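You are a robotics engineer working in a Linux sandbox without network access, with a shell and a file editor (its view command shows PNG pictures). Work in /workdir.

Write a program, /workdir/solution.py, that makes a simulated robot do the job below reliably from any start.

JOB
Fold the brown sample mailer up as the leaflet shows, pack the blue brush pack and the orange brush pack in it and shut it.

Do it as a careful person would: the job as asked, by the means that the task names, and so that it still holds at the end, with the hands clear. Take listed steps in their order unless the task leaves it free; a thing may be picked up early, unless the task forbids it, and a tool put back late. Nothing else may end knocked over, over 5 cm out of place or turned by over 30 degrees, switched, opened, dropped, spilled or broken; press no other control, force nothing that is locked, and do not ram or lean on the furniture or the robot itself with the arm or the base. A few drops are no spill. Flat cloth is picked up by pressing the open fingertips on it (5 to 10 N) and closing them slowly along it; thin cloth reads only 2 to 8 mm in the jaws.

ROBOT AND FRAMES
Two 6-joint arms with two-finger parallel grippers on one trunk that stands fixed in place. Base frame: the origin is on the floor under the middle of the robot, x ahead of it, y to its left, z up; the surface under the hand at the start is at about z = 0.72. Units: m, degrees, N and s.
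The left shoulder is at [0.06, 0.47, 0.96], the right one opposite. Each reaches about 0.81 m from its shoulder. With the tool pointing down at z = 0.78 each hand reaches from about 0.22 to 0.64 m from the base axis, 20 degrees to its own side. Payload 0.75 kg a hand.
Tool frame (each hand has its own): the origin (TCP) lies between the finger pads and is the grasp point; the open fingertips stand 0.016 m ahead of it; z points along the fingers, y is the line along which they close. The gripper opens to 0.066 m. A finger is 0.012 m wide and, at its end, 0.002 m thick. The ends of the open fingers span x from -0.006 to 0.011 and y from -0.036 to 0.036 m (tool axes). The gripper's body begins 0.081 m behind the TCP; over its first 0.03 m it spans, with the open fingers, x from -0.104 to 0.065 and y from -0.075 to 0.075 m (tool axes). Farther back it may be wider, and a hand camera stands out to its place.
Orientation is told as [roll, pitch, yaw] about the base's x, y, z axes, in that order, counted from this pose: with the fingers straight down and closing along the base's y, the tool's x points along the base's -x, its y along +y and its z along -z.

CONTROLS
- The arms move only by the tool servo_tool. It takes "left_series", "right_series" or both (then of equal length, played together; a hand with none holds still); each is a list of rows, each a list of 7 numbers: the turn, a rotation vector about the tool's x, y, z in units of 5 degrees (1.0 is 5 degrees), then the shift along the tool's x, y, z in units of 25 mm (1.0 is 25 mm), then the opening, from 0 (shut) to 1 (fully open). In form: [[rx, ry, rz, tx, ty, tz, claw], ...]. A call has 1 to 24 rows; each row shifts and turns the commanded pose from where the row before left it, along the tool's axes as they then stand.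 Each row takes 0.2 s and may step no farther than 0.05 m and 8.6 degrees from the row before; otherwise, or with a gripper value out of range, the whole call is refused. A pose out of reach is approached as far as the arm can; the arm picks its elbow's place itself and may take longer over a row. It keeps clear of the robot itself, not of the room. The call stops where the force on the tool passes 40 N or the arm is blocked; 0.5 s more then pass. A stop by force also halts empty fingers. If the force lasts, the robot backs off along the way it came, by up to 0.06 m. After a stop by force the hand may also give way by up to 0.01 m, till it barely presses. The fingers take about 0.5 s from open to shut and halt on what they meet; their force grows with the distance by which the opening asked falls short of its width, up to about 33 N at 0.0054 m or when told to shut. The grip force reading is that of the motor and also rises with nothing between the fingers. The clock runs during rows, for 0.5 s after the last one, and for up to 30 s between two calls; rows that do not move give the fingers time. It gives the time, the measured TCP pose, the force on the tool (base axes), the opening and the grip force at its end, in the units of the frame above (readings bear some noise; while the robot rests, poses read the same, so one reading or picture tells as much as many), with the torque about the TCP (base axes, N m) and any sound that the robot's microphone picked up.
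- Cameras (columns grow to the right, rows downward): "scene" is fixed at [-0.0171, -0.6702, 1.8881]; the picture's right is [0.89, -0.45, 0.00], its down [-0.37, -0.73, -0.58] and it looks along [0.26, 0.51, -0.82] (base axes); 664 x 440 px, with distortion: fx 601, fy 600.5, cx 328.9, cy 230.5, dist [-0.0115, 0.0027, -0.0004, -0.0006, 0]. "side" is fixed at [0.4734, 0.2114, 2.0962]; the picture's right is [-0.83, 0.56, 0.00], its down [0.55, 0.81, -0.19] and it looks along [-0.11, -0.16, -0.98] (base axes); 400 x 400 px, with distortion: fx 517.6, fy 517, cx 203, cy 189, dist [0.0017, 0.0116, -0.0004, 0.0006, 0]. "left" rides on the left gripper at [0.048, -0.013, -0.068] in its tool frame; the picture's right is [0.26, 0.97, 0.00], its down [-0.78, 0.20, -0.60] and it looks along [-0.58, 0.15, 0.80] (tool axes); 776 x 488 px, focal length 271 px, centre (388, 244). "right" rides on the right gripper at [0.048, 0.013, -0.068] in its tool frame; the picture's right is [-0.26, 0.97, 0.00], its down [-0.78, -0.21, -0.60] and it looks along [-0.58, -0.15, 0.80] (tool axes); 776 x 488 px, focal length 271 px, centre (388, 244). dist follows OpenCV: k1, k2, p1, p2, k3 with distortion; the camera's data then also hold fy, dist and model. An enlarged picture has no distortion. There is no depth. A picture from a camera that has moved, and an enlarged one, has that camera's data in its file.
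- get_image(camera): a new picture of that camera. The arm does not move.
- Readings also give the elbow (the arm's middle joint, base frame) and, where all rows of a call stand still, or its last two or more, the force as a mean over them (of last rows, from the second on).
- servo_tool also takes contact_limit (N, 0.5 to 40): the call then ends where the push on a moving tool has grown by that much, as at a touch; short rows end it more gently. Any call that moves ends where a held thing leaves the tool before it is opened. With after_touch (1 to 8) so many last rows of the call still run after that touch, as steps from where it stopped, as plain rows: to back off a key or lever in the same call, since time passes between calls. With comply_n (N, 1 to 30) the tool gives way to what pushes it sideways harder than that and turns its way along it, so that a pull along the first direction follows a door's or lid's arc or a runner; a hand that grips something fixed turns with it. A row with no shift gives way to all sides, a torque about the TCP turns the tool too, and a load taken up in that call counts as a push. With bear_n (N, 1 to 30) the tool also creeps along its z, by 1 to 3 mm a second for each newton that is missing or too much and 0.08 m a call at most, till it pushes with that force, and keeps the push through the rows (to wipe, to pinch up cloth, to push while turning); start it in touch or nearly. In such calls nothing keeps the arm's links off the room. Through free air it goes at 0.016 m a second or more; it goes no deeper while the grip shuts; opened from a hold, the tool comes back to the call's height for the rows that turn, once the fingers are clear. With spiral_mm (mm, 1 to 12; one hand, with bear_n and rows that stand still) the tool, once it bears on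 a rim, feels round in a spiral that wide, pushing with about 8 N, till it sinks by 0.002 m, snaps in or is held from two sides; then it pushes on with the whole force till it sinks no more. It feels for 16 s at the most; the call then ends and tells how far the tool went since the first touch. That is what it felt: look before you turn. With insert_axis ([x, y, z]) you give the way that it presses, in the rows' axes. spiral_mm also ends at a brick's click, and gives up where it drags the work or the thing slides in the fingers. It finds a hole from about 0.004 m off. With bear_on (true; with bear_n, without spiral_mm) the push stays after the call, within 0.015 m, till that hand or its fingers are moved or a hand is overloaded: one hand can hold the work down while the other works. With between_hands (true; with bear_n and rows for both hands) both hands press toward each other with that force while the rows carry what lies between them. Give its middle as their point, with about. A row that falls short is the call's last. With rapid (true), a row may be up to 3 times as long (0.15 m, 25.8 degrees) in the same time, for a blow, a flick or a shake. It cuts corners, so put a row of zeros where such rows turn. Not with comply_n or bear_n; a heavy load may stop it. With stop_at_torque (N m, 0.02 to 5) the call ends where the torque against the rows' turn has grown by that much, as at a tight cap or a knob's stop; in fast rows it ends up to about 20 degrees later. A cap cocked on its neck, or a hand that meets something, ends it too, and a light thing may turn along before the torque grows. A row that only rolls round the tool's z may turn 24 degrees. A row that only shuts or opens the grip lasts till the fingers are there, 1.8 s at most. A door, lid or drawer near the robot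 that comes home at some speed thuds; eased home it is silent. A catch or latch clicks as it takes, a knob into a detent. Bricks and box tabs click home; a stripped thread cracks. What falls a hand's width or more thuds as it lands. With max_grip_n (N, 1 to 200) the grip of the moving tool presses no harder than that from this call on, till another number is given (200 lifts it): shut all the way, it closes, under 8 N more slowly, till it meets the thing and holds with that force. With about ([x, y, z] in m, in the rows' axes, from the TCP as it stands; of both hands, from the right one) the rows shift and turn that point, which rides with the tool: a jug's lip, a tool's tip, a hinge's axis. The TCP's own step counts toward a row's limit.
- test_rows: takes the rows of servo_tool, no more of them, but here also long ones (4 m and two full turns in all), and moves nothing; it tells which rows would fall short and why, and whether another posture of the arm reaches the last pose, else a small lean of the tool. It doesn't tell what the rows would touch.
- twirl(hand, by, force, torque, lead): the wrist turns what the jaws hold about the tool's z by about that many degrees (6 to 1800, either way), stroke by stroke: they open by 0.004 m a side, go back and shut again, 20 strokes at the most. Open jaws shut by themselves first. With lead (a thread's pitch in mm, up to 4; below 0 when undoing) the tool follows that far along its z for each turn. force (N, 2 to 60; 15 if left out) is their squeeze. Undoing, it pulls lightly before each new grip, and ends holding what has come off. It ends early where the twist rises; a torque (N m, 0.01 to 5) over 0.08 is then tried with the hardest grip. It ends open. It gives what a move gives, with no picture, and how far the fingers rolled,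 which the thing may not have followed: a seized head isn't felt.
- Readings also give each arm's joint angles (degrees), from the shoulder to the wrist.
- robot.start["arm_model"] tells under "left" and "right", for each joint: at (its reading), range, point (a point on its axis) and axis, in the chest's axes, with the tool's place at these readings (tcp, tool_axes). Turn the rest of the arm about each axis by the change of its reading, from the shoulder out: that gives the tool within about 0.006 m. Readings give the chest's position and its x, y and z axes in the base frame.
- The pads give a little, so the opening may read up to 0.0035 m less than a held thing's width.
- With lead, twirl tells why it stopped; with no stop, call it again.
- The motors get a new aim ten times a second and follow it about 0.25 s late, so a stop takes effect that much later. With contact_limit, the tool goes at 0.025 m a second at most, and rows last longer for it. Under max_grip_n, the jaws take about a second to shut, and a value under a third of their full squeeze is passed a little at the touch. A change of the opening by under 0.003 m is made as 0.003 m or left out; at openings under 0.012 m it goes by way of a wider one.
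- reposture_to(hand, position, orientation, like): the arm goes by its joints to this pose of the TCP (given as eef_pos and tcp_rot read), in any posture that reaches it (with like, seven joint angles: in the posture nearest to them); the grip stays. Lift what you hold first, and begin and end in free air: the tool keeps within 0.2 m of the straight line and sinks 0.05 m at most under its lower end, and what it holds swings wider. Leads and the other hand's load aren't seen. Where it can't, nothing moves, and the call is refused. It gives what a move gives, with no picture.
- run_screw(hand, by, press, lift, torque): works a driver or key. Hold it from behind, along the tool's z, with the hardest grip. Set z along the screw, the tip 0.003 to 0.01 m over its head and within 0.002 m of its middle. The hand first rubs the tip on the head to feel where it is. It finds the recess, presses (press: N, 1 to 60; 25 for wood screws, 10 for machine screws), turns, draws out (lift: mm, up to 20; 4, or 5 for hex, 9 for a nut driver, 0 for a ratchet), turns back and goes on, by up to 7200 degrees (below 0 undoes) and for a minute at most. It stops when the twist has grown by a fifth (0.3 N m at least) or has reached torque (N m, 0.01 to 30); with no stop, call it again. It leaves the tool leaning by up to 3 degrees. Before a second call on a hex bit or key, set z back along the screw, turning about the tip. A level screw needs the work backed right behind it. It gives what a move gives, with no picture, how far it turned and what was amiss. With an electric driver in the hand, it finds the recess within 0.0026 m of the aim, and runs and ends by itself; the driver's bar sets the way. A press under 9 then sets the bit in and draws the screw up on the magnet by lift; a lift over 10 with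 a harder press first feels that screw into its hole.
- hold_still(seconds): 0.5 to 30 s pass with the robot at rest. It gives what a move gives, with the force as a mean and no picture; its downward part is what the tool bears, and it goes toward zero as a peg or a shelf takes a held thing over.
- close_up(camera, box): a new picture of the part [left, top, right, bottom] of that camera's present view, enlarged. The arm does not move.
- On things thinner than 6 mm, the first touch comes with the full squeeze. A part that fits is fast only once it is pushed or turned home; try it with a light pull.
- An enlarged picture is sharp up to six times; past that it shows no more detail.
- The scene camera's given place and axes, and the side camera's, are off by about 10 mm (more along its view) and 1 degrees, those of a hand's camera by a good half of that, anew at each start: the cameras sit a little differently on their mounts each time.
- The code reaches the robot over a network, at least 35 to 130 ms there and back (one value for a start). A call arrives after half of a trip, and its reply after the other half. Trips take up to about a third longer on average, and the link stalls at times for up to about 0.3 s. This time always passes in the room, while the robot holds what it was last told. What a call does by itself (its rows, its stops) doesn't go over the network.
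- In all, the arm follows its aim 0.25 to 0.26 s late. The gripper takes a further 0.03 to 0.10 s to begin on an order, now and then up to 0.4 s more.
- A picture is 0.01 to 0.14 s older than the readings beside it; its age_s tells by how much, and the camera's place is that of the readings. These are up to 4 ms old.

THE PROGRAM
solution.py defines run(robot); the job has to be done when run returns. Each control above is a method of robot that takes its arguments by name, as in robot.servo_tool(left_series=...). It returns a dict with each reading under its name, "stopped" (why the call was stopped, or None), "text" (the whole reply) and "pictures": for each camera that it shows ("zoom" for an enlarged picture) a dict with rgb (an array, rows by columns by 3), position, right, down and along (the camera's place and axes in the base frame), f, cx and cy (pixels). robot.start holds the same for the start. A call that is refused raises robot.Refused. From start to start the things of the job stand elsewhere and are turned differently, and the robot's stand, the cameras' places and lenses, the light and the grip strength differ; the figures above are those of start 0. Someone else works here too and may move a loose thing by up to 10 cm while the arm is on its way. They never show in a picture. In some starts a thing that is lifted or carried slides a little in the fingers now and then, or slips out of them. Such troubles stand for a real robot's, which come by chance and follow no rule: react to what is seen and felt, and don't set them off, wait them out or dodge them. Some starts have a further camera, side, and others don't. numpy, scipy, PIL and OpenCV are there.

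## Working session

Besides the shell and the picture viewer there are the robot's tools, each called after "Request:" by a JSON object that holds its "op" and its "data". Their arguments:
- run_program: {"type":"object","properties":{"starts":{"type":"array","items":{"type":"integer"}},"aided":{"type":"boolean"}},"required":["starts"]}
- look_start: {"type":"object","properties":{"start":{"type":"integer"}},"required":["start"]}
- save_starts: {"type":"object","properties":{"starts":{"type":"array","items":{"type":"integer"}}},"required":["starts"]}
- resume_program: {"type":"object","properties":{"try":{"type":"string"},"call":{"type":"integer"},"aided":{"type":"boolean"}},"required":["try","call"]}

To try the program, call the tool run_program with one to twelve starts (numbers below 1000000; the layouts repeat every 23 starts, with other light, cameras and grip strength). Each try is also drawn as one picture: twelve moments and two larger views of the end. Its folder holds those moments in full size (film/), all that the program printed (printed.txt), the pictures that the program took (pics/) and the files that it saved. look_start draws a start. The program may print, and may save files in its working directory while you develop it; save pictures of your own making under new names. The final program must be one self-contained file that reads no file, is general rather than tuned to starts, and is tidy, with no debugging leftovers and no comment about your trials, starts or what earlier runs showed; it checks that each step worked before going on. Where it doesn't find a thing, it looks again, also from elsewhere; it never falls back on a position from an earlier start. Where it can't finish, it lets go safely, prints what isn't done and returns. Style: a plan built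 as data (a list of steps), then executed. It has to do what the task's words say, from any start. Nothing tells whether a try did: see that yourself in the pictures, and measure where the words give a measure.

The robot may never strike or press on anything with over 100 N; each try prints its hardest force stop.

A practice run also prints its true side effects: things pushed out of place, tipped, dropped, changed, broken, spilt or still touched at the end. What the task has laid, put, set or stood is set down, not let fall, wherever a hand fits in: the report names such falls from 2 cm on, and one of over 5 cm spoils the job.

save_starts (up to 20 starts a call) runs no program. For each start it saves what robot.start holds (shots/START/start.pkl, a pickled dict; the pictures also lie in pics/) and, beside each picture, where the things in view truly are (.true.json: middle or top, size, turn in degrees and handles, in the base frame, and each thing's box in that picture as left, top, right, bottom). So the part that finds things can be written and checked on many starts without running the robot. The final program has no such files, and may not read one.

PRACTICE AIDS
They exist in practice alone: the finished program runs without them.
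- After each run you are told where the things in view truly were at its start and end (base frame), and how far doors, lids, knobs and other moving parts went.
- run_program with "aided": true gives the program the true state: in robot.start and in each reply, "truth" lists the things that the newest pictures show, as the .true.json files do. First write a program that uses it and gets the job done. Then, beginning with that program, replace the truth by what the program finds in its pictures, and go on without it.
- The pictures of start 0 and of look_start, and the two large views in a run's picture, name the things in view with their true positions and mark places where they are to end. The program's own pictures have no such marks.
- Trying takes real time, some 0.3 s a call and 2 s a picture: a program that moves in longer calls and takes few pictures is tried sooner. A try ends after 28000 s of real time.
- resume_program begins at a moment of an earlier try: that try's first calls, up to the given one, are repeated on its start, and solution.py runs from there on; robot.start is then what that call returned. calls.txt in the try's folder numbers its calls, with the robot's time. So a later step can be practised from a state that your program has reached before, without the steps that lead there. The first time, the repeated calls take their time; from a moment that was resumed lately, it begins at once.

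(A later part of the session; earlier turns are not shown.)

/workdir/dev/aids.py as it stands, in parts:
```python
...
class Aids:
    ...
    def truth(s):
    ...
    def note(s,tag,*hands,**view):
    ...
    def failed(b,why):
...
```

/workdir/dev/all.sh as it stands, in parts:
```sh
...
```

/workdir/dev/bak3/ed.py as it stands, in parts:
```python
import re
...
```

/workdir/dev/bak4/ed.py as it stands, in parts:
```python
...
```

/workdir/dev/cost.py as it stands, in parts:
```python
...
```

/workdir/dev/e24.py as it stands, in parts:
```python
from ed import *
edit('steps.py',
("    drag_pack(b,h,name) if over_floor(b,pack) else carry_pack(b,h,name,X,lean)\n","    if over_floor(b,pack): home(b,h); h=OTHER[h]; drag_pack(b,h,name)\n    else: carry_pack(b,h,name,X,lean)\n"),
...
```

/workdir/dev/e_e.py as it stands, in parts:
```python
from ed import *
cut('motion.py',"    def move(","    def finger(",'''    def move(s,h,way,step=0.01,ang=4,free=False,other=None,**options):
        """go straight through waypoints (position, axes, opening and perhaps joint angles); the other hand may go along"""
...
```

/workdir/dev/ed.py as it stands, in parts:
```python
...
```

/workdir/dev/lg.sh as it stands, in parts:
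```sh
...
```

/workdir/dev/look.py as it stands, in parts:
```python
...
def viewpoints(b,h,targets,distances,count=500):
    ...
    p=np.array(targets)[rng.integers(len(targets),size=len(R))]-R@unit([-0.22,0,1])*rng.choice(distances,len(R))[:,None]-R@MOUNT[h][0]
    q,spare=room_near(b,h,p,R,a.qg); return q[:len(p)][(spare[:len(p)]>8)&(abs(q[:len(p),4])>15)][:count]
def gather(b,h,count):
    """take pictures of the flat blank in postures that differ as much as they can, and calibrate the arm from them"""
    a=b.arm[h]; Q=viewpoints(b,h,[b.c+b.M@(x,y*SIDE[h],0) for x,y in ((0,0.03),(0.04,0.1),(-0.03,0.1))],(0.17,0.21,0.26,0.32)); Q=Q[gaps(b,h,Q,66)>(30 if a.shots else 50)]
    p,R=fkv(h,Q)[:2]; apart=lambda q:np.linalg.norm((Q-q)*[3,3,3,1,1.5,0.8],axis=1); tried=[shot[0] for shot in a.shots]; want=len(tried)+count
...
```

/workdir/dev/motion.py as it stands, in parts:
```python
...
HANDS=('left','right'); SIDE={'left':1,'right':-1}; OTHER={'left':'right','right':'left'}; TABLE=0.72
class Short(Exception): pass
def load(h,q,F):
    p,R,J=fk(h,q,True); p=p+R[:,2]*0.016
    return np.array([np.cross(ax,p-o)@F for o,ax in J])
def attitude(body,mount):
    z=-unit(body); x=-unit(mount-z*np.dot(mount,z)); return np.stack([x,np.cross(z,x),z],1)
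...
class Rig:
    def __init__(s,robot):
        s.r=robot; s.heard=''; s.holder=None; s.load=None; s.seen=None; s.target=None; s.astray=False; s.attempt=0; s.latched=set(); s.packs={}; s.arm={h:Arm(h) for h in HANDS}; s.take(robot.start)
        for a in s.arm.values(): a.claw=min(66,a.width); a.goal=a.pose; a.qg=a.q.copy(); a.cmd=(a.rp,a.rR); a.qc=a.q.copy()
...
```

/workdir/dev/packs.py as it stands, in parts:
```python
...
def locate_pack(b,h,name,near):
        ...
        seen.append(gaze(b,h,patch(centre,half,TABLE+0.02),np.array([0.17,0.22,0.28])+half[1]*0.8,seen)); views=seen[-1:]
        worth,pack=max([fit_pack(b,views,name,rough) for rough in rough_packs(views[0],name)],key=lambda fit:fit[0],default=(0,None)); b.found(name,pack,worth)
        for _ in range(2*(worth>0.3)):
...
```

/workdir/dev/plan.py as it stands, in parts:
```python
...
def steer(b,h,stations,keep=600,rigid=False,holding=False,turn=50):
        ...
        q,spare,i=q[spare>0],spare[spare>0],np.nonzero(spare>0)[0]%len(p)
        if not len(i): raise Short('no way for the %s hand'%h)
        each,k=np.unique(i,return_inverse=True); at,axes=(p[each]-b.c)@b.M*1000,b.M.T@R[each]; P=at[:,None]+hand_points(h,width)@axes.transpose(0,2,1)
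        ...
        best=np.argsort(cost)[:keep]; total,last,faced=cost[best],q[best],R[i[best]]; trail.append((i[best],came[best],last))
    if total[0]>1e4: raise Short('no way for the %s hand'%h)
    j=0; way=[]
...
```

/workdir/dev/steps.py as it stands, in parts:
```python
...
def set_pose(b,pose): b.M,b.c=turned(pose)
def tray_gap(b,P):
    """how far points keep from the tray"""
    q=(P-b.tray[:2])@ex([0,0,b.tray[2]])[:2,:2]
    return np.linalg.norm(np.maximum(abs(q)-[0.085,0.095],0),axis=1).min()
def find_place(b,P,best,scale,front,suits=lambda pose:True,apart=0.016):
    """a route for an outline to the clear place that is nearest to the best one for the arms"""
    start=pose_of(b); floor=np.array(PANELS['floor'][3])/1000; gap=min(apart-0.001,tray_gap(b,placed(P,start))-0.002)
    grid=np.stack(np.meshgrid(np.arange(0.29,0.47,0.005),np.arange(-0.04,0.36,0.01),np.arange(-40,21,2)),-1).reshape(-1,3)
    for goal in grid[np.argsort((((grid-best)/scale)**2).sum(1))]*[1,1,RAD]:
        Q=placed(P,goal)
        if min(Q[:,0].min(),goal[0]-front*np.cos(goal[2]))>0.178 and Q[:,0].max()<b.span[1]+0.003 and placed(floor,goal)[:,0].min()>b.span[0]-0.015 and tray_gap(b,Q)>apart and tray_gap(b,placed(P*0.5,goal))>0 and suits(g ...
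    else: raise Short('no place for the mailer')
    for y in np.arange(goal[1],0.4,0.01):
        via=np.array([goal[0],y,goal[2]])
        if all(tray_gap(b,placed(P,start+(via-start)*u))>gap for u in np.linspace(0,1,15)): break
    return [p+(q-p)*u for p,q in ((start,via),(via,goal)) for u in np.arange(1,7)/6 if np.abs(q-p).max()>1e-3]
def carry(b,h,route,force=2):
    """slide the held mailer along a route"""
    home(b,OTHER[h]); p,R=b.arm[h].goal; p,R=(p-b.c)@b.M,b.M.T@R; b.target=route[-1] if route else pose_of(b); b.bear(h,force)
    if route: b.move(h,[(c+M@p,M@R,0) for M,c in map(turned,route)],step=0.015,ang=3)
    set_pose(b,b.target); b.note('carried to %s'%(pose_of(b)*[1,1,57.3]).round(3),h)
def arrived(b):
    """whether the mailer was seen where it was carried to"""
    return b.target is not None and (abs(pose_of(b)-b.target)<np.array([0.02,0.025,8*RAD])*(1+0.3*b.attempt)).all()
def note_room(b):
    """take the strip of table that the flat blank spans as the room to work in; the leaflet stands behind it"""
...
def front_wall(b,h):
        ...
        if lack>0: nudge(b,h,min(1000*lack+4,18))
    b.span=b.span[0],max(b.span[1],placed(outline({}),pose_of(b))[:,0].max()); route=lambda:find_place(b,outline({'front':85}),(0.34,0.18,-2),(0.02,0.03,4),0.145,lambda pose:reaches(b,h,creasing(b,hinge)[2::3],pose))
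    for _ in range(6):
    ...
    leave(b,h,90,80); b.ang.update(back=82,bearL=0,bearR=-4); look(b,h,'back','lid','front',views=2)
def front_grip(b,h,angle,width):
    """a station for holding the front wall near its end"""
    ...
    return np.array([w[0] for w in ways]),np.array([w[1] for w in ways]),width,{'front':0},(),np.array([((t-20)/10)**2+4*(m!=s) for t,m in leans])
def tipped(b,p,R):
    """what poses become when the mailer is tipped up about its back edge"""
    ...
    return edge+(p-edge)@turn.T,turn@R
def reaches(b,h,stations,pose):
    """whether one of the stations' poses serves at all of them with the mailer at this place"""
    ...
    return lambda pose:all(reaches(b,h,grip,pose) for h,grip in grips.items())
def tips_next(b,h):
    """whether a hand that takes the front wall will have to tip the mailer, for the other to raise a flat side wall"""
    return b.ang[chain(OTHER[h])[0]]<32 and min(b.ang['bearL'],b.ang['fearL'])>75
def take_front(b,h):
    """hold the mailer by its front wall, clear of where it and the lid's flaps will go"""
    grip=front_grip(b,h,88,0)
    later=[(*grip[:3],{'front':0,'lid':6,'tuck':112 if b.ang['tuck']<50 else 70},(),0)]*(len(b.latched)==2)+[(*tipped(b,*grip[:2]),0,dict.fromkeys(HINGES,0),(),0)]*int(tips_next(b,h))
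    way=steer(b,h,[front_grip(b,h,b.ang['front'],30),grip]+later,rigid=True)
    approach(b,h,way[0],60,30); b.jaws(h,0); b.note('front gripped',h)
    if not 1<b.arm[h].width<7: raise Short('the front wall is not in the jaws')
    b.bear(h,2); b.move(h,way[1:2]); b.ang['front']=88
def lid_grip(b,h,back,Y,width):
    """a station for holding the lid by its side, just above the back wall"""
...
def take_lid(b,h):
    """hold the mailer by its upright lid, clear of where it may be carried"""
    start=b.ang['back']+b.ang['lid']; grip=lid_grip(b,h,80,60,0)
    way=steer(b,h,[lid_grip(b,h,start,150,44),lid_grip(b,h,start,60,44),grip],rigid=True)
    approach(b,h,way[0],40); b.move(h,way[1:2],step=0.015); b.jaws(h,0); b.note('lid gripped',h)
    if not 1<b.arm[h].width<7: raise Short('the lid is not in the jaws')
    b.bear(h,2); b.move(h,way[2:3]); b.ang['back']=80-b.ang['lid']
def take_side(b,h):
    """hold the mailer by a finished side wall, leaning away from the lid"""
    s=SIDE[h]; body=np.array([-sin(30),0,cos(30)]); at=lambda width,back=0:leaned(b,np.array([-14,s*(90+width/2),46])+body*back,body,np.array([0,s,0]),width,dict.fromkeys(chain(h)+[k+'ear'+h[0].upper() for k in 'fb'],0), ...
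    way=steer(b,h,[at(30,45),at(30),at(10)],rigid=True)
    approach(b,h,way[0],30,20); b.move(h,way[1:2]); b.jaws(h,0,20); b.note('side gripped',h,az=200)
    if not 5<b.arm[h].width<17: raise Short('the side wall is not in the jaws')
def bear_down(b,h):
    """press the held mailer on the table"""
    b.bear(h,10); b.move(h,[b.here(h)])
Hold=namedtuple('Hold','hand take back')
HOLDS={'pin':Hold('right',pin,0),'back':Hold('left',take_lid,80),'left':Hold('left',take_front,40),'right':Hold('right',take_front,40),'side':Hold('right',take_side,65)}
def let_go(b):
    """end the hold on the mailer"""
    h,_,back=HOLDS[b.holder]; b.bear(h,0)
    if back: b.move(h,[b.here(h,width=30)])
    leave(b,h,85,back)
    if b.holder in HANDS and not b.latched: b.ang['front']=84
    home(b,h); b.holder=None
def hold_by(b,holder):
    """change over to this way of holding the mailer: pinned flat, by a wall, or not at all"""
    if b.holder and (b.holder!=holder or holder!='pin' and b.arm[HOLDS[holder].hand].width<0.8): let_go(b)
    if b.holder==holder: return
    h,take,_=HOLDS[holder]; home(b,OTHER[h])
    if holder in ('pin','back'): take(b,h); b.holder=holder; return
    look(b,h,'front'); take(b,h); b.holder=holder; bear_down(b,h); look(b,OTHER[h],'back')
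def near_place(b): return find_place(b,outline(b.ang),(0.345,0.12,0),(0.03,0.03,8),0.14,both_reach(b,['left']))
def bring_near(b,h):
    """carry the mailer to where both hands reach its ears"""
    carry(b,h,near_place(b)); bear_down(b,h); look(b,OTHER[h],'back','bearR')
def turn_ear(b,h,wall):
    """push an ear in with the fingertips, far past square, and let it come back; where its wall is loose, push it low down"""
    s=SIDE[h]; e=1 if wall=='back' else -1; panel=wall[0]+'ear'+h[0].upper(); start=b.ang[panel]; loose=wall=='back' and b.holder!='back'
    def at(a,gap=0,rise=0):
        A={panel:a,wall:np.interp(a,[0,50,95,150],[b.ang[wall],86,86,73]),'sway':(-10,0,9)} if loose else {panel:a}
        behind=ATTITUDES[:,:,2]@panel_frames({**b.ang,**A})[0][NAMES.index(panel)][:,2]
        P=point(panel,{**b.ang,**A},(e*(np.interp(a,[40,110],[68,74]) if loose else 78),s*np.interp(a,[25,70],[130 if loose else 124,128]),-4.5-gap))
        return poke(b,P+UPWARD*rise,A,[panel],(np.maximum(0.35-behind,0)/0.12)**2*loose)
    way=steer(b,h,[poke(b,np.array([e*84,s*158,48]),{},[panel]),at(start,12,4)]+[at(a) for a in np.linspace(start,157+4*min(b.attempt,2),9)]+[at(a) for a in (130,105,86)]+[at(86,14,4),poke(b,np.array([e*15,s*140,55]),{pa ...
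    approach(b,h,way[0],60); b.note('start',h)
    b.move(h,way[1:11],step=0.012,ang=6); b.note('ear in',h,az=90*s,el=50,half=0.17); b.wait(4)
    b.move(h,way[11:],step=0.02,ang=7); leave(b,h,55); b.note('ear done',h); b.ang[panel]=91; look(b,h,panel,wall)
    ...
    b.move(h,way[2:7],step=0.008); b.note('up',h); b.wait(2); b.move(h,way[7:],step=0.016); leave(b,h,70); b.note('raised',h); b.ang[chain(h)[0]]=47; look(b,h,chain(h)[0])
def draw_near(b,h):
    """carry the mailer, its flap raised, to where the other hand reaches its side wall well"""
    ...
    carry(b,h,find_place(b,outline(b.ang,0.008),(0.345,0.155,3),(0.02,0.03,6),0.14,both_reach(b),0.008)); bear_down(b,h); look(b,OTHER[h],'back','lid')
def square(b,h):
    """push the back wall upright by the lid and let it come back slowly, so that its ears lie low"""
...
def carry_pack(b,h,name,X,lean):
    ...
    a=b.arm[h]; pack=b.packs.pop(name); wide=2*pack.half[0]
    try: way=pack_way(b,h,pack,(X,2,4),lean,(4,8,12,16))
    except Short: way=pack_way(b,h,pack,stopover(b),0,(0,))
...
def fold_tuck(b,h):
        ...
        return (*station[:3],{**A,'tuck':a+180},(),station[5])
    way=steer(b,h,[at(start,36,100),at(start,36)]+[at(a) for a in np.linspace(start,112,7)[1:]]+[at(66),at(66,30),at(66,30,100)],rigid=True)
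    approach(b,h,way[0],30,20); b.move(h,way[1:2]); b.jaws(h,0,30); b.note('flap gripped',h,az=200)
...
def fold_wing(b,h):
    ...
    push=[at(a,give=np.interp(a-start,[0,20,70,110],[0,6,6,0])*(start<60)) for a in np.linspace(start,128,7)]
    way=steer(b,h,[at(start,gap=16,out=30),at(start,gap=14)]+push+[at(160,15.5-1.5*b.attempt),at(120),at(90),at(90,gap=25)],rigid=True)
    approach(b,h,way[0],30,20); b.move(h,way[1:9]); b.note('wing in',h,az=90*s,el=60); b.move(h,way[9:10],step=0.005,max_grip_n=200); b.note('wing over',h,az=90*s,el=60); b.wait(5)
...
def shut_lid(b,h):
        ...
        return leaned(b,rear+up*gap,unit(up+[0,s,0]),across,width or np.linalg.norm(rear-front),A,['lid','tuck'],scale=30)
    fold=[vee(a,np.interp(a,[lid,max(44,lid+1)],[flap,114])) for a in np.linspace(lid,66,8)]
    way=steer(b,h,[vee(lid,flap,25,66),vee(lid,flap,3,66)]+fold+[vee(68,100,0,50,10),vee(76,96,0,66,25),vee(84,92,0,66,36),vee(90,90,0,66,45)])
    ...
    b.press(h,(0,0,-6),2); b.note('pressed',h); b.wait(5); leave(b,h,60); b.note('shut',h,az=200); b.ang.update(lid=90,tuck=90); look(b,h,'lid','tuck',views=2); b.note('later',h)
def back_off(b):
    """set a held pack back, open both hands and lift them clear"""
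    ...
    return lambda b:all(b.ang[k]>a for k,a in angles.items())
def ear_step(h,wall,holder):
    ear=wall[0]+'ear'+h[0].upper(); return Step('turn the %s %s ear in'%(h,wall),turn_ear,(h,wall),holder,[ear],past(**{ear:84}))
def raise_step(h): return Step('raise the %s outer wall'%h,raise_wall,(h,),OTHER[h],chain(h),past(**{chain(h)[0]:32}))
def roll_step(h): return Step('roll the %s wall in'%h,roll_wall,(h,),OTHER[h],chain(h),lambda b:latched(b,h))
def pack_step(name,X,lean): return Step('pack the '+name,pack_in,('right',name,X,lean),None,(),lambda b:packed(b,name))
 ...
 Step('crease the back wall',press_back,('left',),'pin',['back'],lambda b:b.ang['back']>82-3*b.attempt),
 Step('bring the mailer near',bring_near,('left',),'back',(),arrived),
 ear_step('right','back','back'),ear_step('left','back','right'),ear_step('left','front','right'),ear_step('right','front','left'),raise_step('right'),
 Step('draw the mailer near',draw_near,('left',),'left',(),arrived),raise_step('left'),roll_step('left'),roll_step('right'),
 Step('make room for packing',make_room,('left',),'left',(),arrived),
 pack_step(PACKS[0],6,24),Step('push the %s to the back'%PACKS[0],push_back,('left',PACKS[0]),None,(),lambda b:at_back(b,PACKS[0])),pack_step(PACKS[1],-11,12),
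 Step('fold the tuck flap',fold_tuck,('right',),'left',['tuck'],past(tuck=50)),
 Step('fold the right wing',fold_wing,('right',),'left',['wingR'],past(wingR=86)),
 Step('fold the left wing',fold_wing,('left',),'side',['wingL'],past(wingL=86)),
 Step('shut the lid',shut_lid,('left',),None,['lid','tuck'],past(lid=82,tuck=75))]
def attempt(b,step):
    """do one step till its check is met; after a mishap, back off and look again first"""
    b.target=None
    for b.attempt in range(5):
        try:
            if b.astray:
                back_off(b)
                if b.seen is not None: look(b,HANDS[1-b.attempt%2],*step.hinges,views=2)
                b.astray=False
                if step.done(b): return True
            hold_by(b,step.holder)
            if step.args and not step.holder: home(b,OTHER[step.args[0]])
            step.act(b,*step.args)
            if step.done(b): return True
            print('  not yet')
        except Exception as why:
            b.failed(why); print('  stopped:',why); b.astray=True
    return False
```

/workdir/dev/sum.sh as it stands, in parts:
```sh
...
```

```bash
cd /workdir/dev; python3 - <<'E'
from ed import *
cut('steps.py','def tray_gap(b,P):','def carry(b,h,route,force=2):','''def tray_gap(b,P):
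    """how far sets of points keep from the tray"""
    q=(P-b.tray[:2])@ex([0,0,b.tray[2]])[:2,:2]
    return np.linalg.norm(np.maximum(abs(q)-[0.085,0.095],0),axis=-1).min(-1)
def leeway(b,h,stations,places):
    """for each place of the mailer, the degrees that the joints have to spare in the pose that serves best at all stations"""
    M=ex(places[:,2:]*UPWARD); c=np.c_[places[:,:2],np.full(len(places),TABLE)]
    def spare(p,R):
        p=c[:,None]+(p-b.c)@b.M@M.transpose(0,2,1)
        return room(b,h,p.reshape(-1,3),(M[:,None]@b.M.T@R).reshape(-1,3,3))[1].reshape(2,len(places),-1)
    return np.min([spare(*station[:2]) for station in stations],axis=0).max((0,2))
def find_place(b,P,best,scale,needs,apart=0.016):
    """a route for an outline to a clear place near the best one, at which the hands reach what they need"""
    start=pose_of(b); gap=min(apart-0.001,tray_gap(b,placed(P,start))-0.002)
    grid=np.stack(np.meshgrid(np.arange(0.3,0.45,0.005),np.arange(0,0.36,0.01),np.arange(-39,19,3)),-1).reshape(-1,3); cost=(((grid-best)/scale)**2).sum(1); grid=grid*[1,1,RAD]
    spread=lambda P:grid[:,None,:2]+P@ex(grid[:,2:]*UPWARD)[:,:2,:2].transpose(0,2,1); Q=spread(P); x=Q[...,0]; floor=spread(np.array(PANELS['floor'][3])/1000)
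    clear=np.nonzero((x.min(1)>0.178)&(x.max(1)<b.span[1]+0.003)&(floor[...,0].min(1)>b.span[0]-0.015)&(tray_gap(b,Q)>apart)&(tray_gap(b,(Q+grid[:,None,:2])/2)>0))[0]
    if not len(clear): raise Short('no place for the mailer')
    near=clear[np.argsort(cost[clear])[:2000]]; spare=np.array([leeway(b,h,stations,grid[near]) for h,stations in needs])
    k=(cost[near]+((np.maximum(11-spare,0)/2)**2+40*(spare<2)).sum(0)).argmin(); goal=grid[near[k]]; b.note('   place %s spare %s'%((goal*[1,1,57.3]).round(3),spare[:,k].round()))
    for y in np.arange(goal[1],0.4,0.01):
        via=np.array([goal[0],y,goal[2]])
        if all(tray_gap(b,placed(P,start+(via-start)*u))>gap for u in np.linspace(0,1,15)): break
    return [p+(q-p)*u for p,q in ((start,via),(via,goal)) for u in np.arange(1,7)/6 if np.abs(q-p).max()>1e-3]
''')
cut('steps.py','def front_grip(b,h,angle,width):','def tipped(b,p,R):','''def front_grip(b,h,width=0,shift=0):
    """a station for holding the upright front wall near its end"""
    s=SIDE[h]; leans=[(t,m) for t in range(4,37,8) for m in (s,-s)]
    ways=[b.tip(point('front',{'front':88},(-95.5-0.45*max(t-20,0),s*(56-0.25*max(t-20,0)),-shift)),(-cos(t)*cos(88),s*sin(t),cos(t)*sin(88)),(0,m,0),width) for t,m in leans]
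    return np.array([w[0] for w in ways]),np.array([w[1] for w in ways]),width,{'front':0},(),np.array([((t-20)/10)**2+4*(m!=s) for t,m in leans])
def borne(station):
    """the station that the arm is sent to when it bears down at another"""
    return station[0]-UPWARD*0.012,station[1],0,dict.fromkeys(HINGES,0),(),0
''')
cut('steps.py','def reaches(b,h,stations,pose):','def tips_next(b,h):','''def front_need(b,h,tipping=False):
    """what a hand has to reach to hold the front wall, and perhaps to tip the mailer up by it"""
    grip=front_grip(b,h); p,R=grip[:2]
    return h,[(p-R[:,:,2]*0.033,R),borne(grip)]+[tipped(b,p,R)]*tipping
''')
cut('steps.py','def take_front(b,h):','def lid_grip(','''def take_front(b,h):
    """hold the mailer by its front wall, clear of where it and the lid's flaps will go"""
    grip=front_grip(b,h); out=62*cos(b.ang['front'])
    later=[(*grip[:3],{'front':0,'lid':6,'tuck':112 if b.ang['tuck']<50 else 70},(),0)]*(len(b.latched)==2)+[(*tipped(b,*grip[:2]),*borne(grip)[2:])]*int(tips_next(b,h))
    way=steer(b,h,[front_grip(b,h,np.clip(2*out+18,30,66),max(0,out-25)),grip,borne(grip)]+later,rigid=True)
    approach(b,h,way[0],60,30); b.jaws(h,0); b.note('front gripped',h)
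    if not 1<b.arm[h].width<7: raise Short('the front wall is not in the jaws')
    b.bear(h,2); b.move(h,way[1:2]); b.ang['front']=88
''')
cut('steps.py','def take_side(b,h):','def bear_down(','''def take_side(b,h):
    """hold the mailer by a finished side wall, leaning away from the lid"""
    s=SIDE[h]; body=np.array([-sin(26),0,cos(26)]); at=lambda width,back=0:leaned(b,np.array([-14,s*(90+width/2),46])+body*back,body,np.array([0,s,0]),width,dict.fromkeys(chain(h)+[k+'ear'+h[0].upper() for k in 'fb'],0),most=20,step=4)
    way=steer(b,h,[at(30,45),at(30),borne(at(10)),at(10)],rigid=True)
    approach(b,h,way[0],30,20); b.move(h,way[1:2]); b.jaws(h,0,20); b.note('side gripped',h,az=200)
    if not 5<b.arm[h].width<17: raise Short('the side wall is not in the jaws')
''')
cut('steps.py',"Hold=namedtuple","def turn_ear(",'''Hold=namedtuple('Hold','hand take back')
HOLDS={'pin':Hold('right',pin,0),'side':Hold('right',take_side,65),**{h+' lid':Hold(h,take_lid,95) for h in HANDS},**{h+' front':Hold(h,take_front,40) for h in HANDS}}
def let_go(b):
    """end the hold on the mailer"""
    h,take,back=HOLDS[b.holder]; b.bear(h,0)
    if back: b.move(h,[b.here(h,width=30)])
    leave(b,h,85,back)
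    if take is take_front and not b.latched: b.ang['front']=84
    home(b,h); b.holder=None
def hold_by(b,holder):
    """change over to this way of holding the mailer: pinned flat, by a wall or the lid, or not at all"""
    if b.holder and (b.holder!=holder or holder!='pin' and b.arm[HOLDS[holder].hand].width<0.8): let_go(b)
    if b.holder==holder: return
    h,take,_=HOLDS[holder]; home(b,OTHER[h])
    if take is not pin: look(b,h,'back' if take is take_lid else 'front')
    take(b,h); b.holder=holder
    if take is not pin: bear_down(b,h); look(b,OTHER[h],'back')
def ear_place(b):
    """a route to where either hand can hold the mailer while the other turns an ear"""
    return find_place(b,outline(b.ang),(0.355,0.12,-3),(0.03,0.03,8),[front_need(b,'left',True),front_need(b,'right'),('right',[lid_grip(b,'right',80,60,0)])])
def wall_place(b):
    """a route to where the right hand reaches its side wall well, once that is raised"""
    P=np.vstack([outline(b.ang,0.008),block(np.linspace(-0.05,0.05,11),(-0.096,),(0,))[:,:2]])
    return find_place(b,P,(0.345,0.05,3),(0.02,0.04,8),[front_need(b,'left'),front_need(b,'right',True),('right',[wall_jaws(b,'right',21,-6,8,most=20)])],0.008)
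def pack_place(b):
    """a route to where the tray is clear of the lid"""
    return find_place(b,outline(b.ang,0.008),(0.355,0.155,3),(0.02,0.03,6),[front_need(b,h) for h in HANDS],0.008)
def slide(b,h,place):
    """carry the held mailer to a place and see that it got there"""
    carry(b,h,place(b)); bear_down(b,h); look(b,OTHER[h],'back')
''')
cut('steps.py','def draw_near(b,h):','def square(b,h):','')
cut('steps.py','def turn_ear(b,h,wall):','    way=steer(b,h,[poke(b,np.array([e*84','''def turn_ear(b,h,wall):
    """push an ear in with the fingertips, far past square, and let it come back"""
    s=SIDE[h]; e=1 if wall=='back' else -1; panel=wall[0]+'ear'+h[0].upper(); start=b.ang[panel]
    def at(a,gap=0,rise=0):
        P=point(panel,{**b.ang,panel:a},(e*78,s*np.interp(a,[25,70],[129 if wall=='back' else 124,128]),-4.5-gap))
        return poke(b,P+UPWARD*rise,{panel:a},[panel])
''')
edit('steps.py',
("grip=lid_grip(b,h,80,60,0)\n    way=steer(b,h,[lid_grip(b,h,start,150,44),lid_grip(b,h,start,60,44),grip],rigid=True)","grip=lid_grip(b,h,80,60,0)\n    way=steer(b,h,[lid_grip(b,h,start,150,44),lid_grip(b,h,start,60,44),grip]+carried(b,grip,ear_place(b)[2::3]),rigid=True)"),
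("(0.34,0.18,-2),(0.02,0.03,4),0.145,lambda pose:reaches(b,h,creasing(b,hinge)[2::3],pose))","(0.345,0.18,-3),(0.02,0.03,4),[(h,creasing(b,hinge)[2::3])])"),
(" Step('bring the mailer near',bring_near,('left',),'back',(),arrived),\n ear_step('right','back','back'),ear_step('left','back','right'),ear_step('left','front','right'),ear_step('right','front','left'),raise_step('right'),\n Step('draw the mailer near',draw_near,('left',),'left',(),arrived),",
 " Step('bring the mailer near',slide,('left',ear_place),'left lid',(),arrived),\n ear_step('right','back'),ear_step('left','back'),ear_step('left','front'),ear_step('right','front'),raise_step('right'),\n Step('draw the mailer near',slide,('left',wall_place),'left front',(),arrived),"),
("make_room,('left',),'left',","slide,('left',pack_place),'left front',"),
("('right',),'left',['tuck']","('right',),'left front',['tuck']"),("('right',),'left',['wingR']","('right',),'left front',['wingR']"),
("def ear_step(h,wall,holder):","def ear_step(h,wall):"),("turn_ear,(h,wall),holder,","turn_ear,(h,wall),OTHER[h]+(' lid' if wall=='back' else ' front'),"),
("raise_wall,(h,),OTHER[h],","raise_wall,(h,),OTHER[h]+' front',"),("roll_wall,(h,),OTHER[h],","roll_wall,(h,),OTHER[h]+' front',"),
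("at(160,15.5-1.5*b.attempt)","at(160,15.5-1.5*b.attempt*(start>60))"),
("(X,2,4),lean","(X,-1,4),lean"),
)
E
cat > c2.py <<'E'
exec(open('cost.py').read())
import json,time
L=json.load(open('lay.json'))
for n in map(int,os.environ['LS'].split()):
    r=sim.Robot(n); b=Rig(r); x=b.truth(); pose,b.ang=unpack(x); set_pose(b,pose); t=b.T['black sample tray']; b.tray=np.array([*t['centre'][:2],np.radians(t['yaw'])]); note_room(b)
    t0=time.time(); print(n,end=''); b.ang.update(front=71,back=82); set_pose(b,ear_place(b)[-1])
    if os.environ.get('MORE'):
        b.ang.update(outerR=47,fearL=91,fearR=91,bearL=91,bearR=91); set_pose(b,wall_place(b)[-1]); b.ang.update(outerR=90,outerL=90,topL=82,topR=82,innerL=98,innerR=98,front=89,back=89); pack_place(b); print(time.time()-t0)
E
time LS="$(seq 0 22)" python3 c2.py | paste - - | cut -c1-200
```

```text
0   place [ 0.355  0.12  -3.   ] spare [29. 22. 16.]	1   place [ 0.345  0.13  -6.   ] spare [26. 13. 18.]
2   place [  0.37    0.17  -30.002] spare [36.  6. 22.]	3   place [  0.38    0.17  -27.002] spare [35. 11. 20.]
4   place [ 0.355  0.12  -3.   ] spare [29. 22. 16.]	5   place [ 0.35   0.15  -9.001] spare [32. 13. 17.]
6   place [ 0.355  0.14  -3.   ] spare [29. 21. 14.]	7   place [ 0.35  0.12 -3.  ] spare [26. 19. 17.]
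8   place [ 0.37  0.12 -3.  ] spare [38. 23. 14.]	9   place [ 0.35  0.12 -3.  ] spare [26. 19. 17.]
10   place [ 0.355  0.12  -3.   ] spare [29. 22. 16.]	11   place [ 0.35   0.2   -9.001] spare [31. 11. 10.]
12   place [ 0.355  0.12  -3.   ] spare [29. 22. 16.]	13   place [ 0.355  0.12  -3.   ] spare [29. 22. 16.]
14   place [ 0.355  0.12  -3.   ] spare [29. 22. 16.]	15   place [ 0.35  0.12 -6.  ] spare [29. 16. 19.]
16   place [ 0.355  0.12  -3.   ] spare [29. 22. 16.]	17   place [ 0.355  0.12  -3.   ] spare [29. 22. 16.]
18   place [ 0.355  0.12  -3.   ] spare [29. 22. 16.]	19   place [ 0.355  0.12  -3.   ] spare [29. 22. 16.]
20   place [ 0.35  0.12 -3.  ] spare [26. 19. 17.]	21   place [ 0.34  0.13 -6.  ] spare [23. 11. 19.]
22   place [  0.365   0.21  -24.002] spare [40.  4. 15.]	
real	0m37.279s
user	0m32.683s
sys	0m4.595s
```

```bash
cd /workdir/dev; (nohup ./all.sh 0 30 XXX "mu_f=0.9,mu_c=0.7,mu_t=0.8" 22 2 3 11 5 8 > /tmp/all_out.txt 2>&1 &); for s in 70 71 72 82 89; do V="travel|hardest|steer" ./lg.sh 058 $s 22 30 | grep -E "^(shut1|pressed|shut )|look" | tail -7 | sed 's/|m.*//;s/hit.*err//' | cut -c1-90 | tr '\n' ';'; echo; done; sed -n 1,29p packs.py | cut -c1-260
```

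```text
shut10 l[-22  43  88] F[ 0 -2  1] w37 lid=64 tuck=115 ;shut12 l[-43  45  78] F[-1  1  4] w66 lid=78 tuck=99 ;shut14 l[-47  44  68] F[-2  0  4] w66 lid=92 tuck=88 ;pressed l[-48  44  67] F[-1  0  9] w66  ;shut l[-49  44 128] F[ 1 -1 -2] w66  ;   look#556 v1  [-0.6 -1.6 -0. ] lid 92-2 tuck 88+0 bearR 90+8 OFF ;   look#559 v2  [-0.5 -0.1 -0. ] lid 92-3 tuck 88+2 bearR 90+8 OFF ;
shut10 l[-20  42  89] F[ 2 -1  1] w36 lid=59 tuck=131 wingL=94 ;shut12 l[-41  45  80] F[-1  1  4] w66 lid=74 tuck=102 ;shut14 l[-47  44  68] F[-1  0  5] w66 lid=92 tuck=88 ;pressed l[-48  44  68] F[-1 -1  7] w66  ;shut l[-49  44 128] F[ 1 -1 -1] w66  ;   look#580 v1  [ 0.4 -0.7 -0.2] lid 91-2 tuck 88-1  ;   look#583 v2  [-0.4 -0.4 -0.3] lid 91-3 tuck 88-0  ;
shut10 l[-22  42  87] F[ 2 -1 -2] w37 lid=64 tuck=116 ;shut12 l[-46  47  77] F[-1  1  3] w66 lid=79 tuck=99 ;shut14 l[-50  44  67] F[-2  0  7] w66 lid=92 tuck=88 ;pressed l[-50  44  67] F[1 0 8] w66  ;shut l[-49  44 127] F[ 1 -1 -2] w66  ;   look#579 v1  [ 2.2  1.5 -0.1] lid 92-3 tuck 88+0 bearR 89+7 OFF ;   look#581 v2  [ 2.4  1.1 -0.2] lid 92-4 tuck 88+0 bearR 89+7 OFF ;
shut10 l[-21  41  88] F[ 1 -2  3] w38 lid=62 tuck=119 ;shut12 l[-44  45  78] F[-2  2  4] w66 lid=78 tuck=100 ;shut14 l[-49  44  68] F[-2  1  4] w66 lid=91 tuck=88 ;pressed l[-49  44  67] F[-1  1  9] w66  ;shut l[-45  43 129] F[ 2 -1 -3] w66  ;   look#552 v1  [-0.6  0.8  0.7] lid 92-4 tuck 88-1 bearL 90+6 bearR 89+9 OFF ;   look#554 v2  [-0.8  1.8  0.7] lid 92-4 tuck 88-2 bearL 90+6 bearR 89+9 OFF ;
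shut10 l[-21  42  87] F[ 2 -2  0] w37 lid=66 tuck=114 ;shut12 l[-43  46  78] F[1 1 1] w66 lid=78 tuck=100 ;shut14 l[-46  46  67] F[-2  3  7] w66 lid=92 tuck=88 ;pressed l[-46  46  67] F[ 1 -1 10] w66  ;shut l[-46  48 126] F[ 1  1 -3] w66  ;   look#587 v1  [ 0.  -0.1  0.1] lid 91-2 tuck 88+1  ;   look#591 v2  [0.3 1.  0.1] lid 91-4 tuck 88+3  ;
from collections import namedtuple
FLAT,ON_EDGE=np.array([19,67.5,9]),np.array([9,67.5,19])
Pack=namedtuple('Pack','centre axes half')
def pack_corners(pack): return pack.centre+block(*[(-r,r) for r in pack.half])@pack.axes.T/1000
def colour_patches(view,name):
    """the pixels of each patch of a pack's colour"""
    colour=view.colour[name]; labels=cv2.connectedComponents(cv2.dilate(colour,np.ones((7,7))))[1]*colour
    return [np.argwhere(labels==i)[:,::-1] for i in np.nonzero(np.bincount(labels.ravel())>30)[0] if i]
def rough_packs(view,name):
    """packs that might explain the largest patches of their colour on the table"""
    boxes=[cv2.minAreaRect(view.ground(uv,TABLE+0.018)[:,:2].astype(np.float32)) for uv in colour_patches(view,name)]
    return [Pack(np.array([x,y,TABLE+0.012]),ex([0,0,np.radians(turn+90*(size[0]>size[1]))]),FLAT) for (x,y),size,turn in sorted(boxes,key=lambda box:-np.prod(box[1])) if 0.0006<np.prod(size)<0.02 and 0.17<x<0.72 and -0.48<y<0.42][:3]
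def pack_map(view,name,pack):
    """the distance map to the convex outline of a pack's colour round its place"""
    near=np.zeros_like(view.blind); view.fill(near,pack_corners(pack._replace(half=pack.half+8))); level=np.full(near.shape,-1,np.float32)
    patches=[uv for uv in colour_patches(view,name) if near[uv[:,1],uv[:,0]].mean()>0.3]
    if patches: cv2.fillConvexPoly(level,cv2.convexHull(np.vstack(patches).astype(np.int32)),1)
    return distance_map(level)
def top_rim(half):
    """points (mm, the pack's own axes) on the edges of a pack's top face"""
    x,y,z=half; return np.vstack([block((-x,x),np.arange(3-y,y-2,5),(z,)),block(np.arange(3-x,x-2,3),(-y,y),(z,))])
def outline_misfit(view,distance,pack,P):
    """how far (px) a coloured outline lies inside a pack's top edge or outside its foot; its glossy sides may or may not show the colour"""
    top,foot=[view.at(distance,view.pixels(pack.centre+Q@pack.axes.T/1000),0)+0.5 for Q in (P,P*[1,1,-1])]
    return np.maximum(top,0)+np.minimum(np.maximum(top,foot),0)
def fit_pack(b,views,name,rough):
    """how well a pack that rests near a rough place fits its outlines in these views, and that pack"""
    maps=[pack_map(v,name,rough) for v in views]; flat=upright(rough.axes); at=lambda pack,P:pack.centre+P@pack.axes.T/1000; best=(0,rough)
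    for half,roll,foot,dislike in [(FLAT,0,3.5,0),(ON_EDGE,0,3.5,0.15),(FLAT,0,21.5,0.2)]+[(FLAT,roll,3.5,0.12) for roll in (28,-28) if over_floor(b,rough)]:
```

```bash
cd /workdir/dev; sed -n 18,87p fit.py | cut -c1-250
```

```text
    inner[inner]=~hidden(local[i[inner]],(view.p-c)@M,Rs,ts,S_PANEL[i[inner]],0.003); keep=outer|inner; W=np.where(outer[:,None],corner,W)[keep]
    return S_PANEL[i[keep]],W,view.pixels(W),normal[keep],5*length[keep],outer[keep],mask
def evidence(view,uv,normal,length,outer,offsets):
    """how much each point's normal looks like an edge at these offsets (px)"""
    step=offsets[1]-offsets[0]; line=uv[:,None]+normal[:,None]*np.r_[offsets-step/2,offsets[-1]+step/2][:,None]; e=np.zeros((len(uv),len(offsets)))
    e[outer]=np.diff((view.at(view.distance,line[outer],np.nan)/1.5).clip(-0.5,0.5),axis=1)
    along=(normal[:,::-1]*[1,-1]*length.clip(3,12)[:,None]/3)[~outer,None]; shade=np.mean([view.at(view.shade,line[~outer]+k*along,np.nan) for k in (-1,0,1)],axis=0)
    e[~outer]=(2.5*(abs(np.diff(shade,axis=1))-0.012*step)).clip(0,0.3*step)
    return np.nan_to_num(e).clip(0,1)
class Fit:
    """the state of the mailer that explains some views; with its tilt and each camera's small error"""
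    def __init__(s,views,prior,spread):
        s.views=views; s.cameras=[v.read for v in views]; s.prior=np.r_[prior,np.zeros(3+6*len(views))]
        s.spread=np.r_[spread,1,1,1,np.tile([0.2]*3+[0.7]*3,len(views))]
    def place(s,x):
        pose,angles=unpack(x); c=turned(pose)[1]; tilt=ex([*-x[19:21]*RAD,0])
        for v,(R,p),d in zip(s.views,s.cameras,x[22:].reshape(-1,6)): v.R,v.p=tilt@ex(-d[:3]*RAD)@R,c+tilt@(p-d[3:]/1000-c)-UPWARD*x[21]/1000
        return pose,angles
    def slopes(s,k,x,panel,W,uv,normal):
        """how far the points move along their normals with each part of the state"""
        v=s.views[k]; pose,angles=unpack(x); M,c=turned(pose); Rs,ts=panel_frames(angles); J=np.zeros((len(W),len(x)))
        g=np.c_[normal*v.f,-((uv-v.centre)*normal).sum(1)]@v.R.T/((W-v.p)@v.R[:,2])[:,None]; twist=np.cross(W-c,g)*RAD
        axes=np.einsum('nij,nj->ni',Rs[1:],AXES)@M.T; pivots=(np.einsum('nij,nj->ni',Rs[1:],PIVOTS/1000)+ts[1:])@M.T
        J[:,:3]=np.c_[g[:,:2]/1000,twist[:,2]]; J[:,3:19]=(twist@axes.T-g@np.cross(axes,pivots).T*RAD)*CARRIES[panel]
        J[:,19:22]=np.c_[twist[:,:2],g[:,2]/1000]; J[:,22+6*k:28+6*k]=np.c_[np.cross(W-v.p,g)*RAD,g/1000]
        return J
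    def doubt(s,x): return 5*np.log1p(((x-s.prior)/s.spread)**2/9).sum()
    def refine(s,x,widths):
        """draw the edges to the nearest ones in the pictures, looking ever more narrowly (px)"""
        for width in widths:
            pose,angles=s.place(x); offsets=np.linspace(-3,3,25)*width if width>3 else np.arange(-8,8.1); parts=[]
            for k,v in enumerate(s.views):
                panel,W,uv,normal,length,outer,_=edges_seen(v,pose,angles); weight=np.minimum(length/5,1)*np.where(outer,1,0.5*(width<7))
                parts.append((s.slopes(k,x,panel,W,uv,normal),evidence(v,uv,normal,length,outer,offsets),weight,outer))
            J,e,weight,outer=map(np.concatenate,zip(*parts)); dx=x*0
            for _ in range(8):
                near=e*np.exp(-0.5*((offsets-(J@dx)[:,None])/width)**2); found=near.sum(1); w=weight*found/(found+0.25)/(width+2)**2
                pull=10/9/(s.spread**2+(x+dx-s.prior)**2/9); info=J.T@(J*w[:,None])+np.diag(pull)
                dx=np.linalg.solve(info,J.T@(w*(near@offsets)/(found+1e-9))+pull*(s.prior-x))
            x=x+dx
        s.vague=np.linalg.inv(info)[:19,:19]
        return x
    def score(s,x,width=1.5):
        """how well a state agrees with the pictures and with what was expected"""
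        pose,angles=s.place(x); offsets=np.arange(-3,3.1)*width/1.5; total=-s.doubt(x); hits=[]
        for v in s.views:
            panel,W,uv,normal,length,outer,mask=edges_seen(v,pose,angles); weight=np.minimum(length/5,1); vote=v.vote[mask[::3,::3]>0]
            found=(evidence(v,uv,normal,length,outer,offsets)@np.exp(-0.5*(offsets/width)**2)).clip(0,1)
            total+=0.3*weight@np.where(outer,np.log((0.2+found)/0.45),np.log((0.5+found)/0.7))+0.01*vote.sum(); hits.append(found[outer]>0.4)
        s.hits=np.concatenate(hits)
        return total
    def scan(s,x,name):
        """the state with the best other angle of one hinge"""
        i=3+HINGES.index(name); trials=[np.r_[x[:i],a,x[i+1:]] for a in np.arange(-8,150,4.) if abs(a-x[i])>7]
        return max(trials,key=lambda t:s.score(t,3))
    def settle(s,x,hinges):
        """try other angles of these hinges, one by one"""
        for name in hinges: x=max([x,s.refine(s.scan(x,name),(4,2.5,1.5,1))],key=s.score)
        x=s.refine(x,(1,)); s.score(x); s.good=len(s.hits)>40 and s.hits.mean()>0.65
        return x
    def solve(s,hinges,*others):
        """the best state near the expected one, or near others"""
        starts=[np.r_[x,s.prior[len(x):]] for x in (s.prior,*others)]
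        return s.settle(max([s.refine(x,w) for x in starts for w in ((10,5,2.5,1.5,1),(20,14,7,3.5,2,1))],key=s.score),hinges)
    def search(s,hinges,*others):
        """the best state anywhere around the expected place"""
        def covers(x): pose,angles=unpack(x); return sum(v.vote[silhouette(v,pose,angles)[::3,::3]>0].sum() for v in s.views)
        s.place(s.prior); steps=np.arange(-120,121,20); shifts=np.pad(block(steps,steps,np.arange(-36,37,12)),((0,0),(0,16)))
        found=sorted(s.prior[:19]+shifts,key=covers)[-5:]
        return s.solve(hinges,*found,*[np.r_[found[-1][:3],x[3:]] for x in others])
```

```bash
cd /workdir/dev; python3 - <<'E'
from ed import *
edit('packs.py',("key=lambda fit:fit[0],default=(0,None))","key=lambda fit:fit[0]-2*np.linalg.norm((fit[1].centre-centre)[:2]),default=(0,None))"))
edit('look.py',("    a=b.arm[h]; Q=","    a=b.arm[h]; Q=") if 0 else ("""q,spare=room_near(b,h,p,R,a.qg); return q[:len(p)][(spare[:len(p)]>8)&(abs(q[:len(p),4])>15)][:count]""","""q,spare=room_near(b,h,p,R,a.qg); q=q[:len(p)][(spare[:len(p)]>8)&(abs(q[:len(p),4])>15)][:count]
    if not len(q): raise Short('the %s camera finds no viewpoint'%h)
    return q"""))
edit('motion.py',("class Short(Exception): pass\n",'class Short(Exception):\n    """a move or a check fell short"""\nclass NoWay(Short):\n    """a hand cannot reach its work where the mailer lies"""\n'),("s.astray=False;","s.astray=False; s.shut=False;"))
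edit('plan.py',("if not len(i): raise Short(","if not len(i): raise NoWay("),("if total[0]>1e4: raise Short(","if total[0]>1e4: raise NoWay("))
edit('steps.py',
("start=b.ang['back']+b.ang['lid']; grip=lid_grip(b,h,80,60,0)","start=b.ang['back']+b.ang['lid']; held=89 if b.latched else 80; grip=lid_grip(b,h,held,60,0)"),
("b.ang['back']=80-b.ang['lid']","b.ang['back']=held-b.ang['lid']"),
("np.linspace(start,112,7)[1:]]","np.linspace(start,112+4*min(b.attempt,3),7)[1:]]"),
("past(tuck=50)","lambda b:b.ang['tuck']>58-3*b.attempt"),
("past(lid=82,tuck=75))]","lambda b:b.shut and b.ang['lid']>82 and b.ang['tuck']>75)]"),
)
cut('steps.py',"    fold=[vee(a,np.interp(","def back_off(b):",'''    fold=[vee(a,np.interp(a,[lid,max(44,lid+1)],[flap,114])) for a in np.linspace(lid,66,8)]; down=vee(90,90,0,66,45)
    way=steer(b,h,[vee(lid,flap,25,66),vee(lid,flap,3,66),*fold,vee(68,100,0,50,10),vee(76,96,0,66,25),vee(84,92,0,66,36),down] if lid<72 else [vee(90,90,45,66,45),down])
    approach(b,h,way[0],30,20); b.move(h,way[1:3]); b.note('vee',h,az=90*s,el=5)
    for part in (way[3:10],way[10:]):
        if part: b.move(h,part,step=0.007,max_grip_n=200); b.note('shutting',h,az=-90*s,el=5)
    for force in (6,14,20):
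        b.press(h,(0,0,-force),2); b.note('pressed',h); b.shut=b.finger(h,(1,0,0))[2]<70.5+0.5*b.attempt
        if b.shut: break
    b.wait(5); leave(b,h,60); b.note('shut',h,az=200); b.ang.update(lid=90,tuck=90); look(b,h,'lid','tuck',views=2); b.note('later',h)
''')
cut('steps.py',"def attempt(b,step):",None,'''def attempt(b,step):
    """do one step till its check is met; after a mishap, back off and look again, and bring the mailer back within reach"""
    slides=[other for other in PLAN[:PLAN.index(step)] if other.act is slide]; crowded=0; b.target=None
    for b.attempt in range(5):
        try:
            if b.astray:
                back_off(b)
                if b.seen is not None: look(b,HANDS[1-b.attempt%2],*step.hinges,'wingL','wingR',views=2)
                b.astray=False
                if step.done(b): return True
                if crowded and slides: hold_by(b,slides[-1].holder if crowded%2 else 'left lid'); slide(b,*slides[-1].args); b.target=None
            hold_by(b,step.holder)
            if step.args and not step.holder: home(b,OTHER[step.args[0]])
            step.act(b,*step.args)
            if step.done(b): return True
            print('  not yet')
        except Exception as why:
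            b.failed(why); print('  stopped:',why); b.astray=True; crowded=(crowded+1)*isinstance(why,NoWay)
    return False
''')
E
sleep 420; W=250 ./sum.sh /tmp/out/{22,2,3,11,5,8}.txt
```

```text
out/22: 1:[left meets the body [('front_wall', 134), ] 1:[left meets the body [('back_off', 428), ('] 1:[left meets the body [('back_off', 428), ('] 1:[left meets the body [('back_off', 428), ('] 1:[left meets the body [('back_off', 428), ('] FAIL @1
out/2: 1:[force [('front_wall', 128), ('lever', 92),] 10:[no way for the right hand [('raise_wall', ] 10:[no way for the right hand [('raise_wall', ] 10:[no way for the right hand [('raise_wall', ] later @22
out/3: 9:[the right arm is at a joint limit [('turn_] later @22
out/11: later @22
out/5: later @22
out/8: @12
```

```bash
cd /workdir/dev; grep -B7 -m1 "Short" /tmp/out/22.txt | sed 's/[LR].tip.*//' | cut -c1-170; echo; awk '/^== 9/,/^== 11/' /tmp/out/2.txt | grep -E "place|steer|Short|carried|gripped" | cut -c1-150; echo;  awk '/^== 5/,/^== 11/' /tmp/out/3.txt | grep -E "^==|place|steer|Short|carried" | cut -c1-170
```

```text
crimp l[-59  42   3] F[-3  0 11] w15 front=75 |m [-1  0] -0 t0 L.finp>front:2 
crimp l[-55  42   3] F[-3  0 11] w8 front=81 |m [-1  0] -0 t0 
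crimp l[-52  43   3] F[-5 -1 12] w3 front=90 |m [-1  0] -0 t0 
pinched l[-51  43   3] F[-2  0  9] w3  |m [0 0] -0 t0 
   place [ 0.315  0.2   -9.001] spare [8.]
carried to [ 0.315  0.2   -9.001] l[-49  44   3] F[-1  3  3] w3  |m [2 2] 0 t0 
   steer 418 (0,-180,-90) (0,-180,-90) (10,0,-90)
   Short RuntimeError left meets the body [('front_wall', 134), ('move', 97), ('send', 73), ('servo_tool', 139), ('solve', 128)]

   steer 5 (20,95,89) (25,53,96)
front gripped l[-53  56  45] F[-2  0  4] w3  |m [0 0] 0 t0 R.tipm>front:0 L.tipp>front:23 L.tipm>front:22
   steer 56 (40,-18,94) (40,-54,72) (48,-94,50) (48,-94,50) (48,-94,50) (40,-72,35)
   Short Short no way for the right hand [('raise_wall', 270), ('steer', 57)]
   steer 5 (20,95,89) (25,53,96)
front gripped l[-53  56  45] F[-2  1  5] w3 back=80 |m [0 0] 0 t0 L.tipp>front:25 L.tipm>front:23
   Short Short no way for the right hand [('raise_wall', 270), ('steer', 57)]
   steer 5 (20,95,89) (25,53,96)
front gripped l[-53  56  45] F[-2  1  5] w3  |m [0 0] 0 t0 L.tipp>front:25 L.tipm>front:22
   Short Short no way for the right hand [('raise_wall', 270), ('steer', 57)]
   steer 5 (20,95,89) (25,53,96)
front gripped l[-53  56  45] F[-2  1  5] w3  |m [0 0] 0 t0 L.tipp>front:25 L.tipm>front:23
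   steer 29 (53,-49,24) (54,-70,13) (65,-72,14) (62,-53,27)

== 5 bring the mailer near t=201 calls=103 real 34
   place [  0.38    0.17  -27.002] spare [35. 11. 20.]
   steer 52 (81,89,-50) (81,76,-55) (81,64,-67)
   place [  0.38    0.17  -27.002] spare [35. 11. 20.]
carried to [  0.38    0.17  -27.002] l[64 62 78] F[0 1 1] w3 front=73 back=76 lid=4 |m [-5  2] 0 t0 L.tipp>lid:23 L.tipm>lid:24
== 6 turn the right back ear in t=224 calls=115 real 41
   steer 12 (56,-130,115) (48,-125,90) (48,-125,90) (48,-125,63) (40,-126,36) (40,-126,36)
== 7 turn the left back ear in t=244 calls=123 real 48
   place [  0.38    0.17  -27.002] spare [35. 11. 20.]
   steer 28 (89,-90,4) (89,-90,6)
   steer 7 (56,115,-158) (48,110,-160) (48,110,-160) (40,126,-156) (40,126,-156) (40,126,-156)
== 8 turn the left front ear in t=286 calls=142 real 64
   steer 13 (36,-93,-89)
   steer 5 (48,94,-179) (48,94,-179) (48,94,-179) (48,78,176) (48,94,-165) (48,94,-165)
== 9 turn the right front ear in t=321 calls=158 real 76
   steer 5 (20,95,89) (25,53,96)
   steer 33 (48,-31,11) (40,-72,4) (48,-94,-1) (48,-94,-15) (48,-94,-15) (48,-94,13)
   Short Short the right arm is at a joint limit [('turn_ear', 259), ('leave', 16), ('move', 87), ('joints', 28)]
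== 10 raise the right outer wall t=384 calls=185 real 86
   steer 5 (20,95,89) (25,53,96)
   steer 12 (50,-58,17) (52,-80,6) (64,-81,7) (57,-71,13)
== 11 draw the mailer near t=414 calls=201 real 90
```

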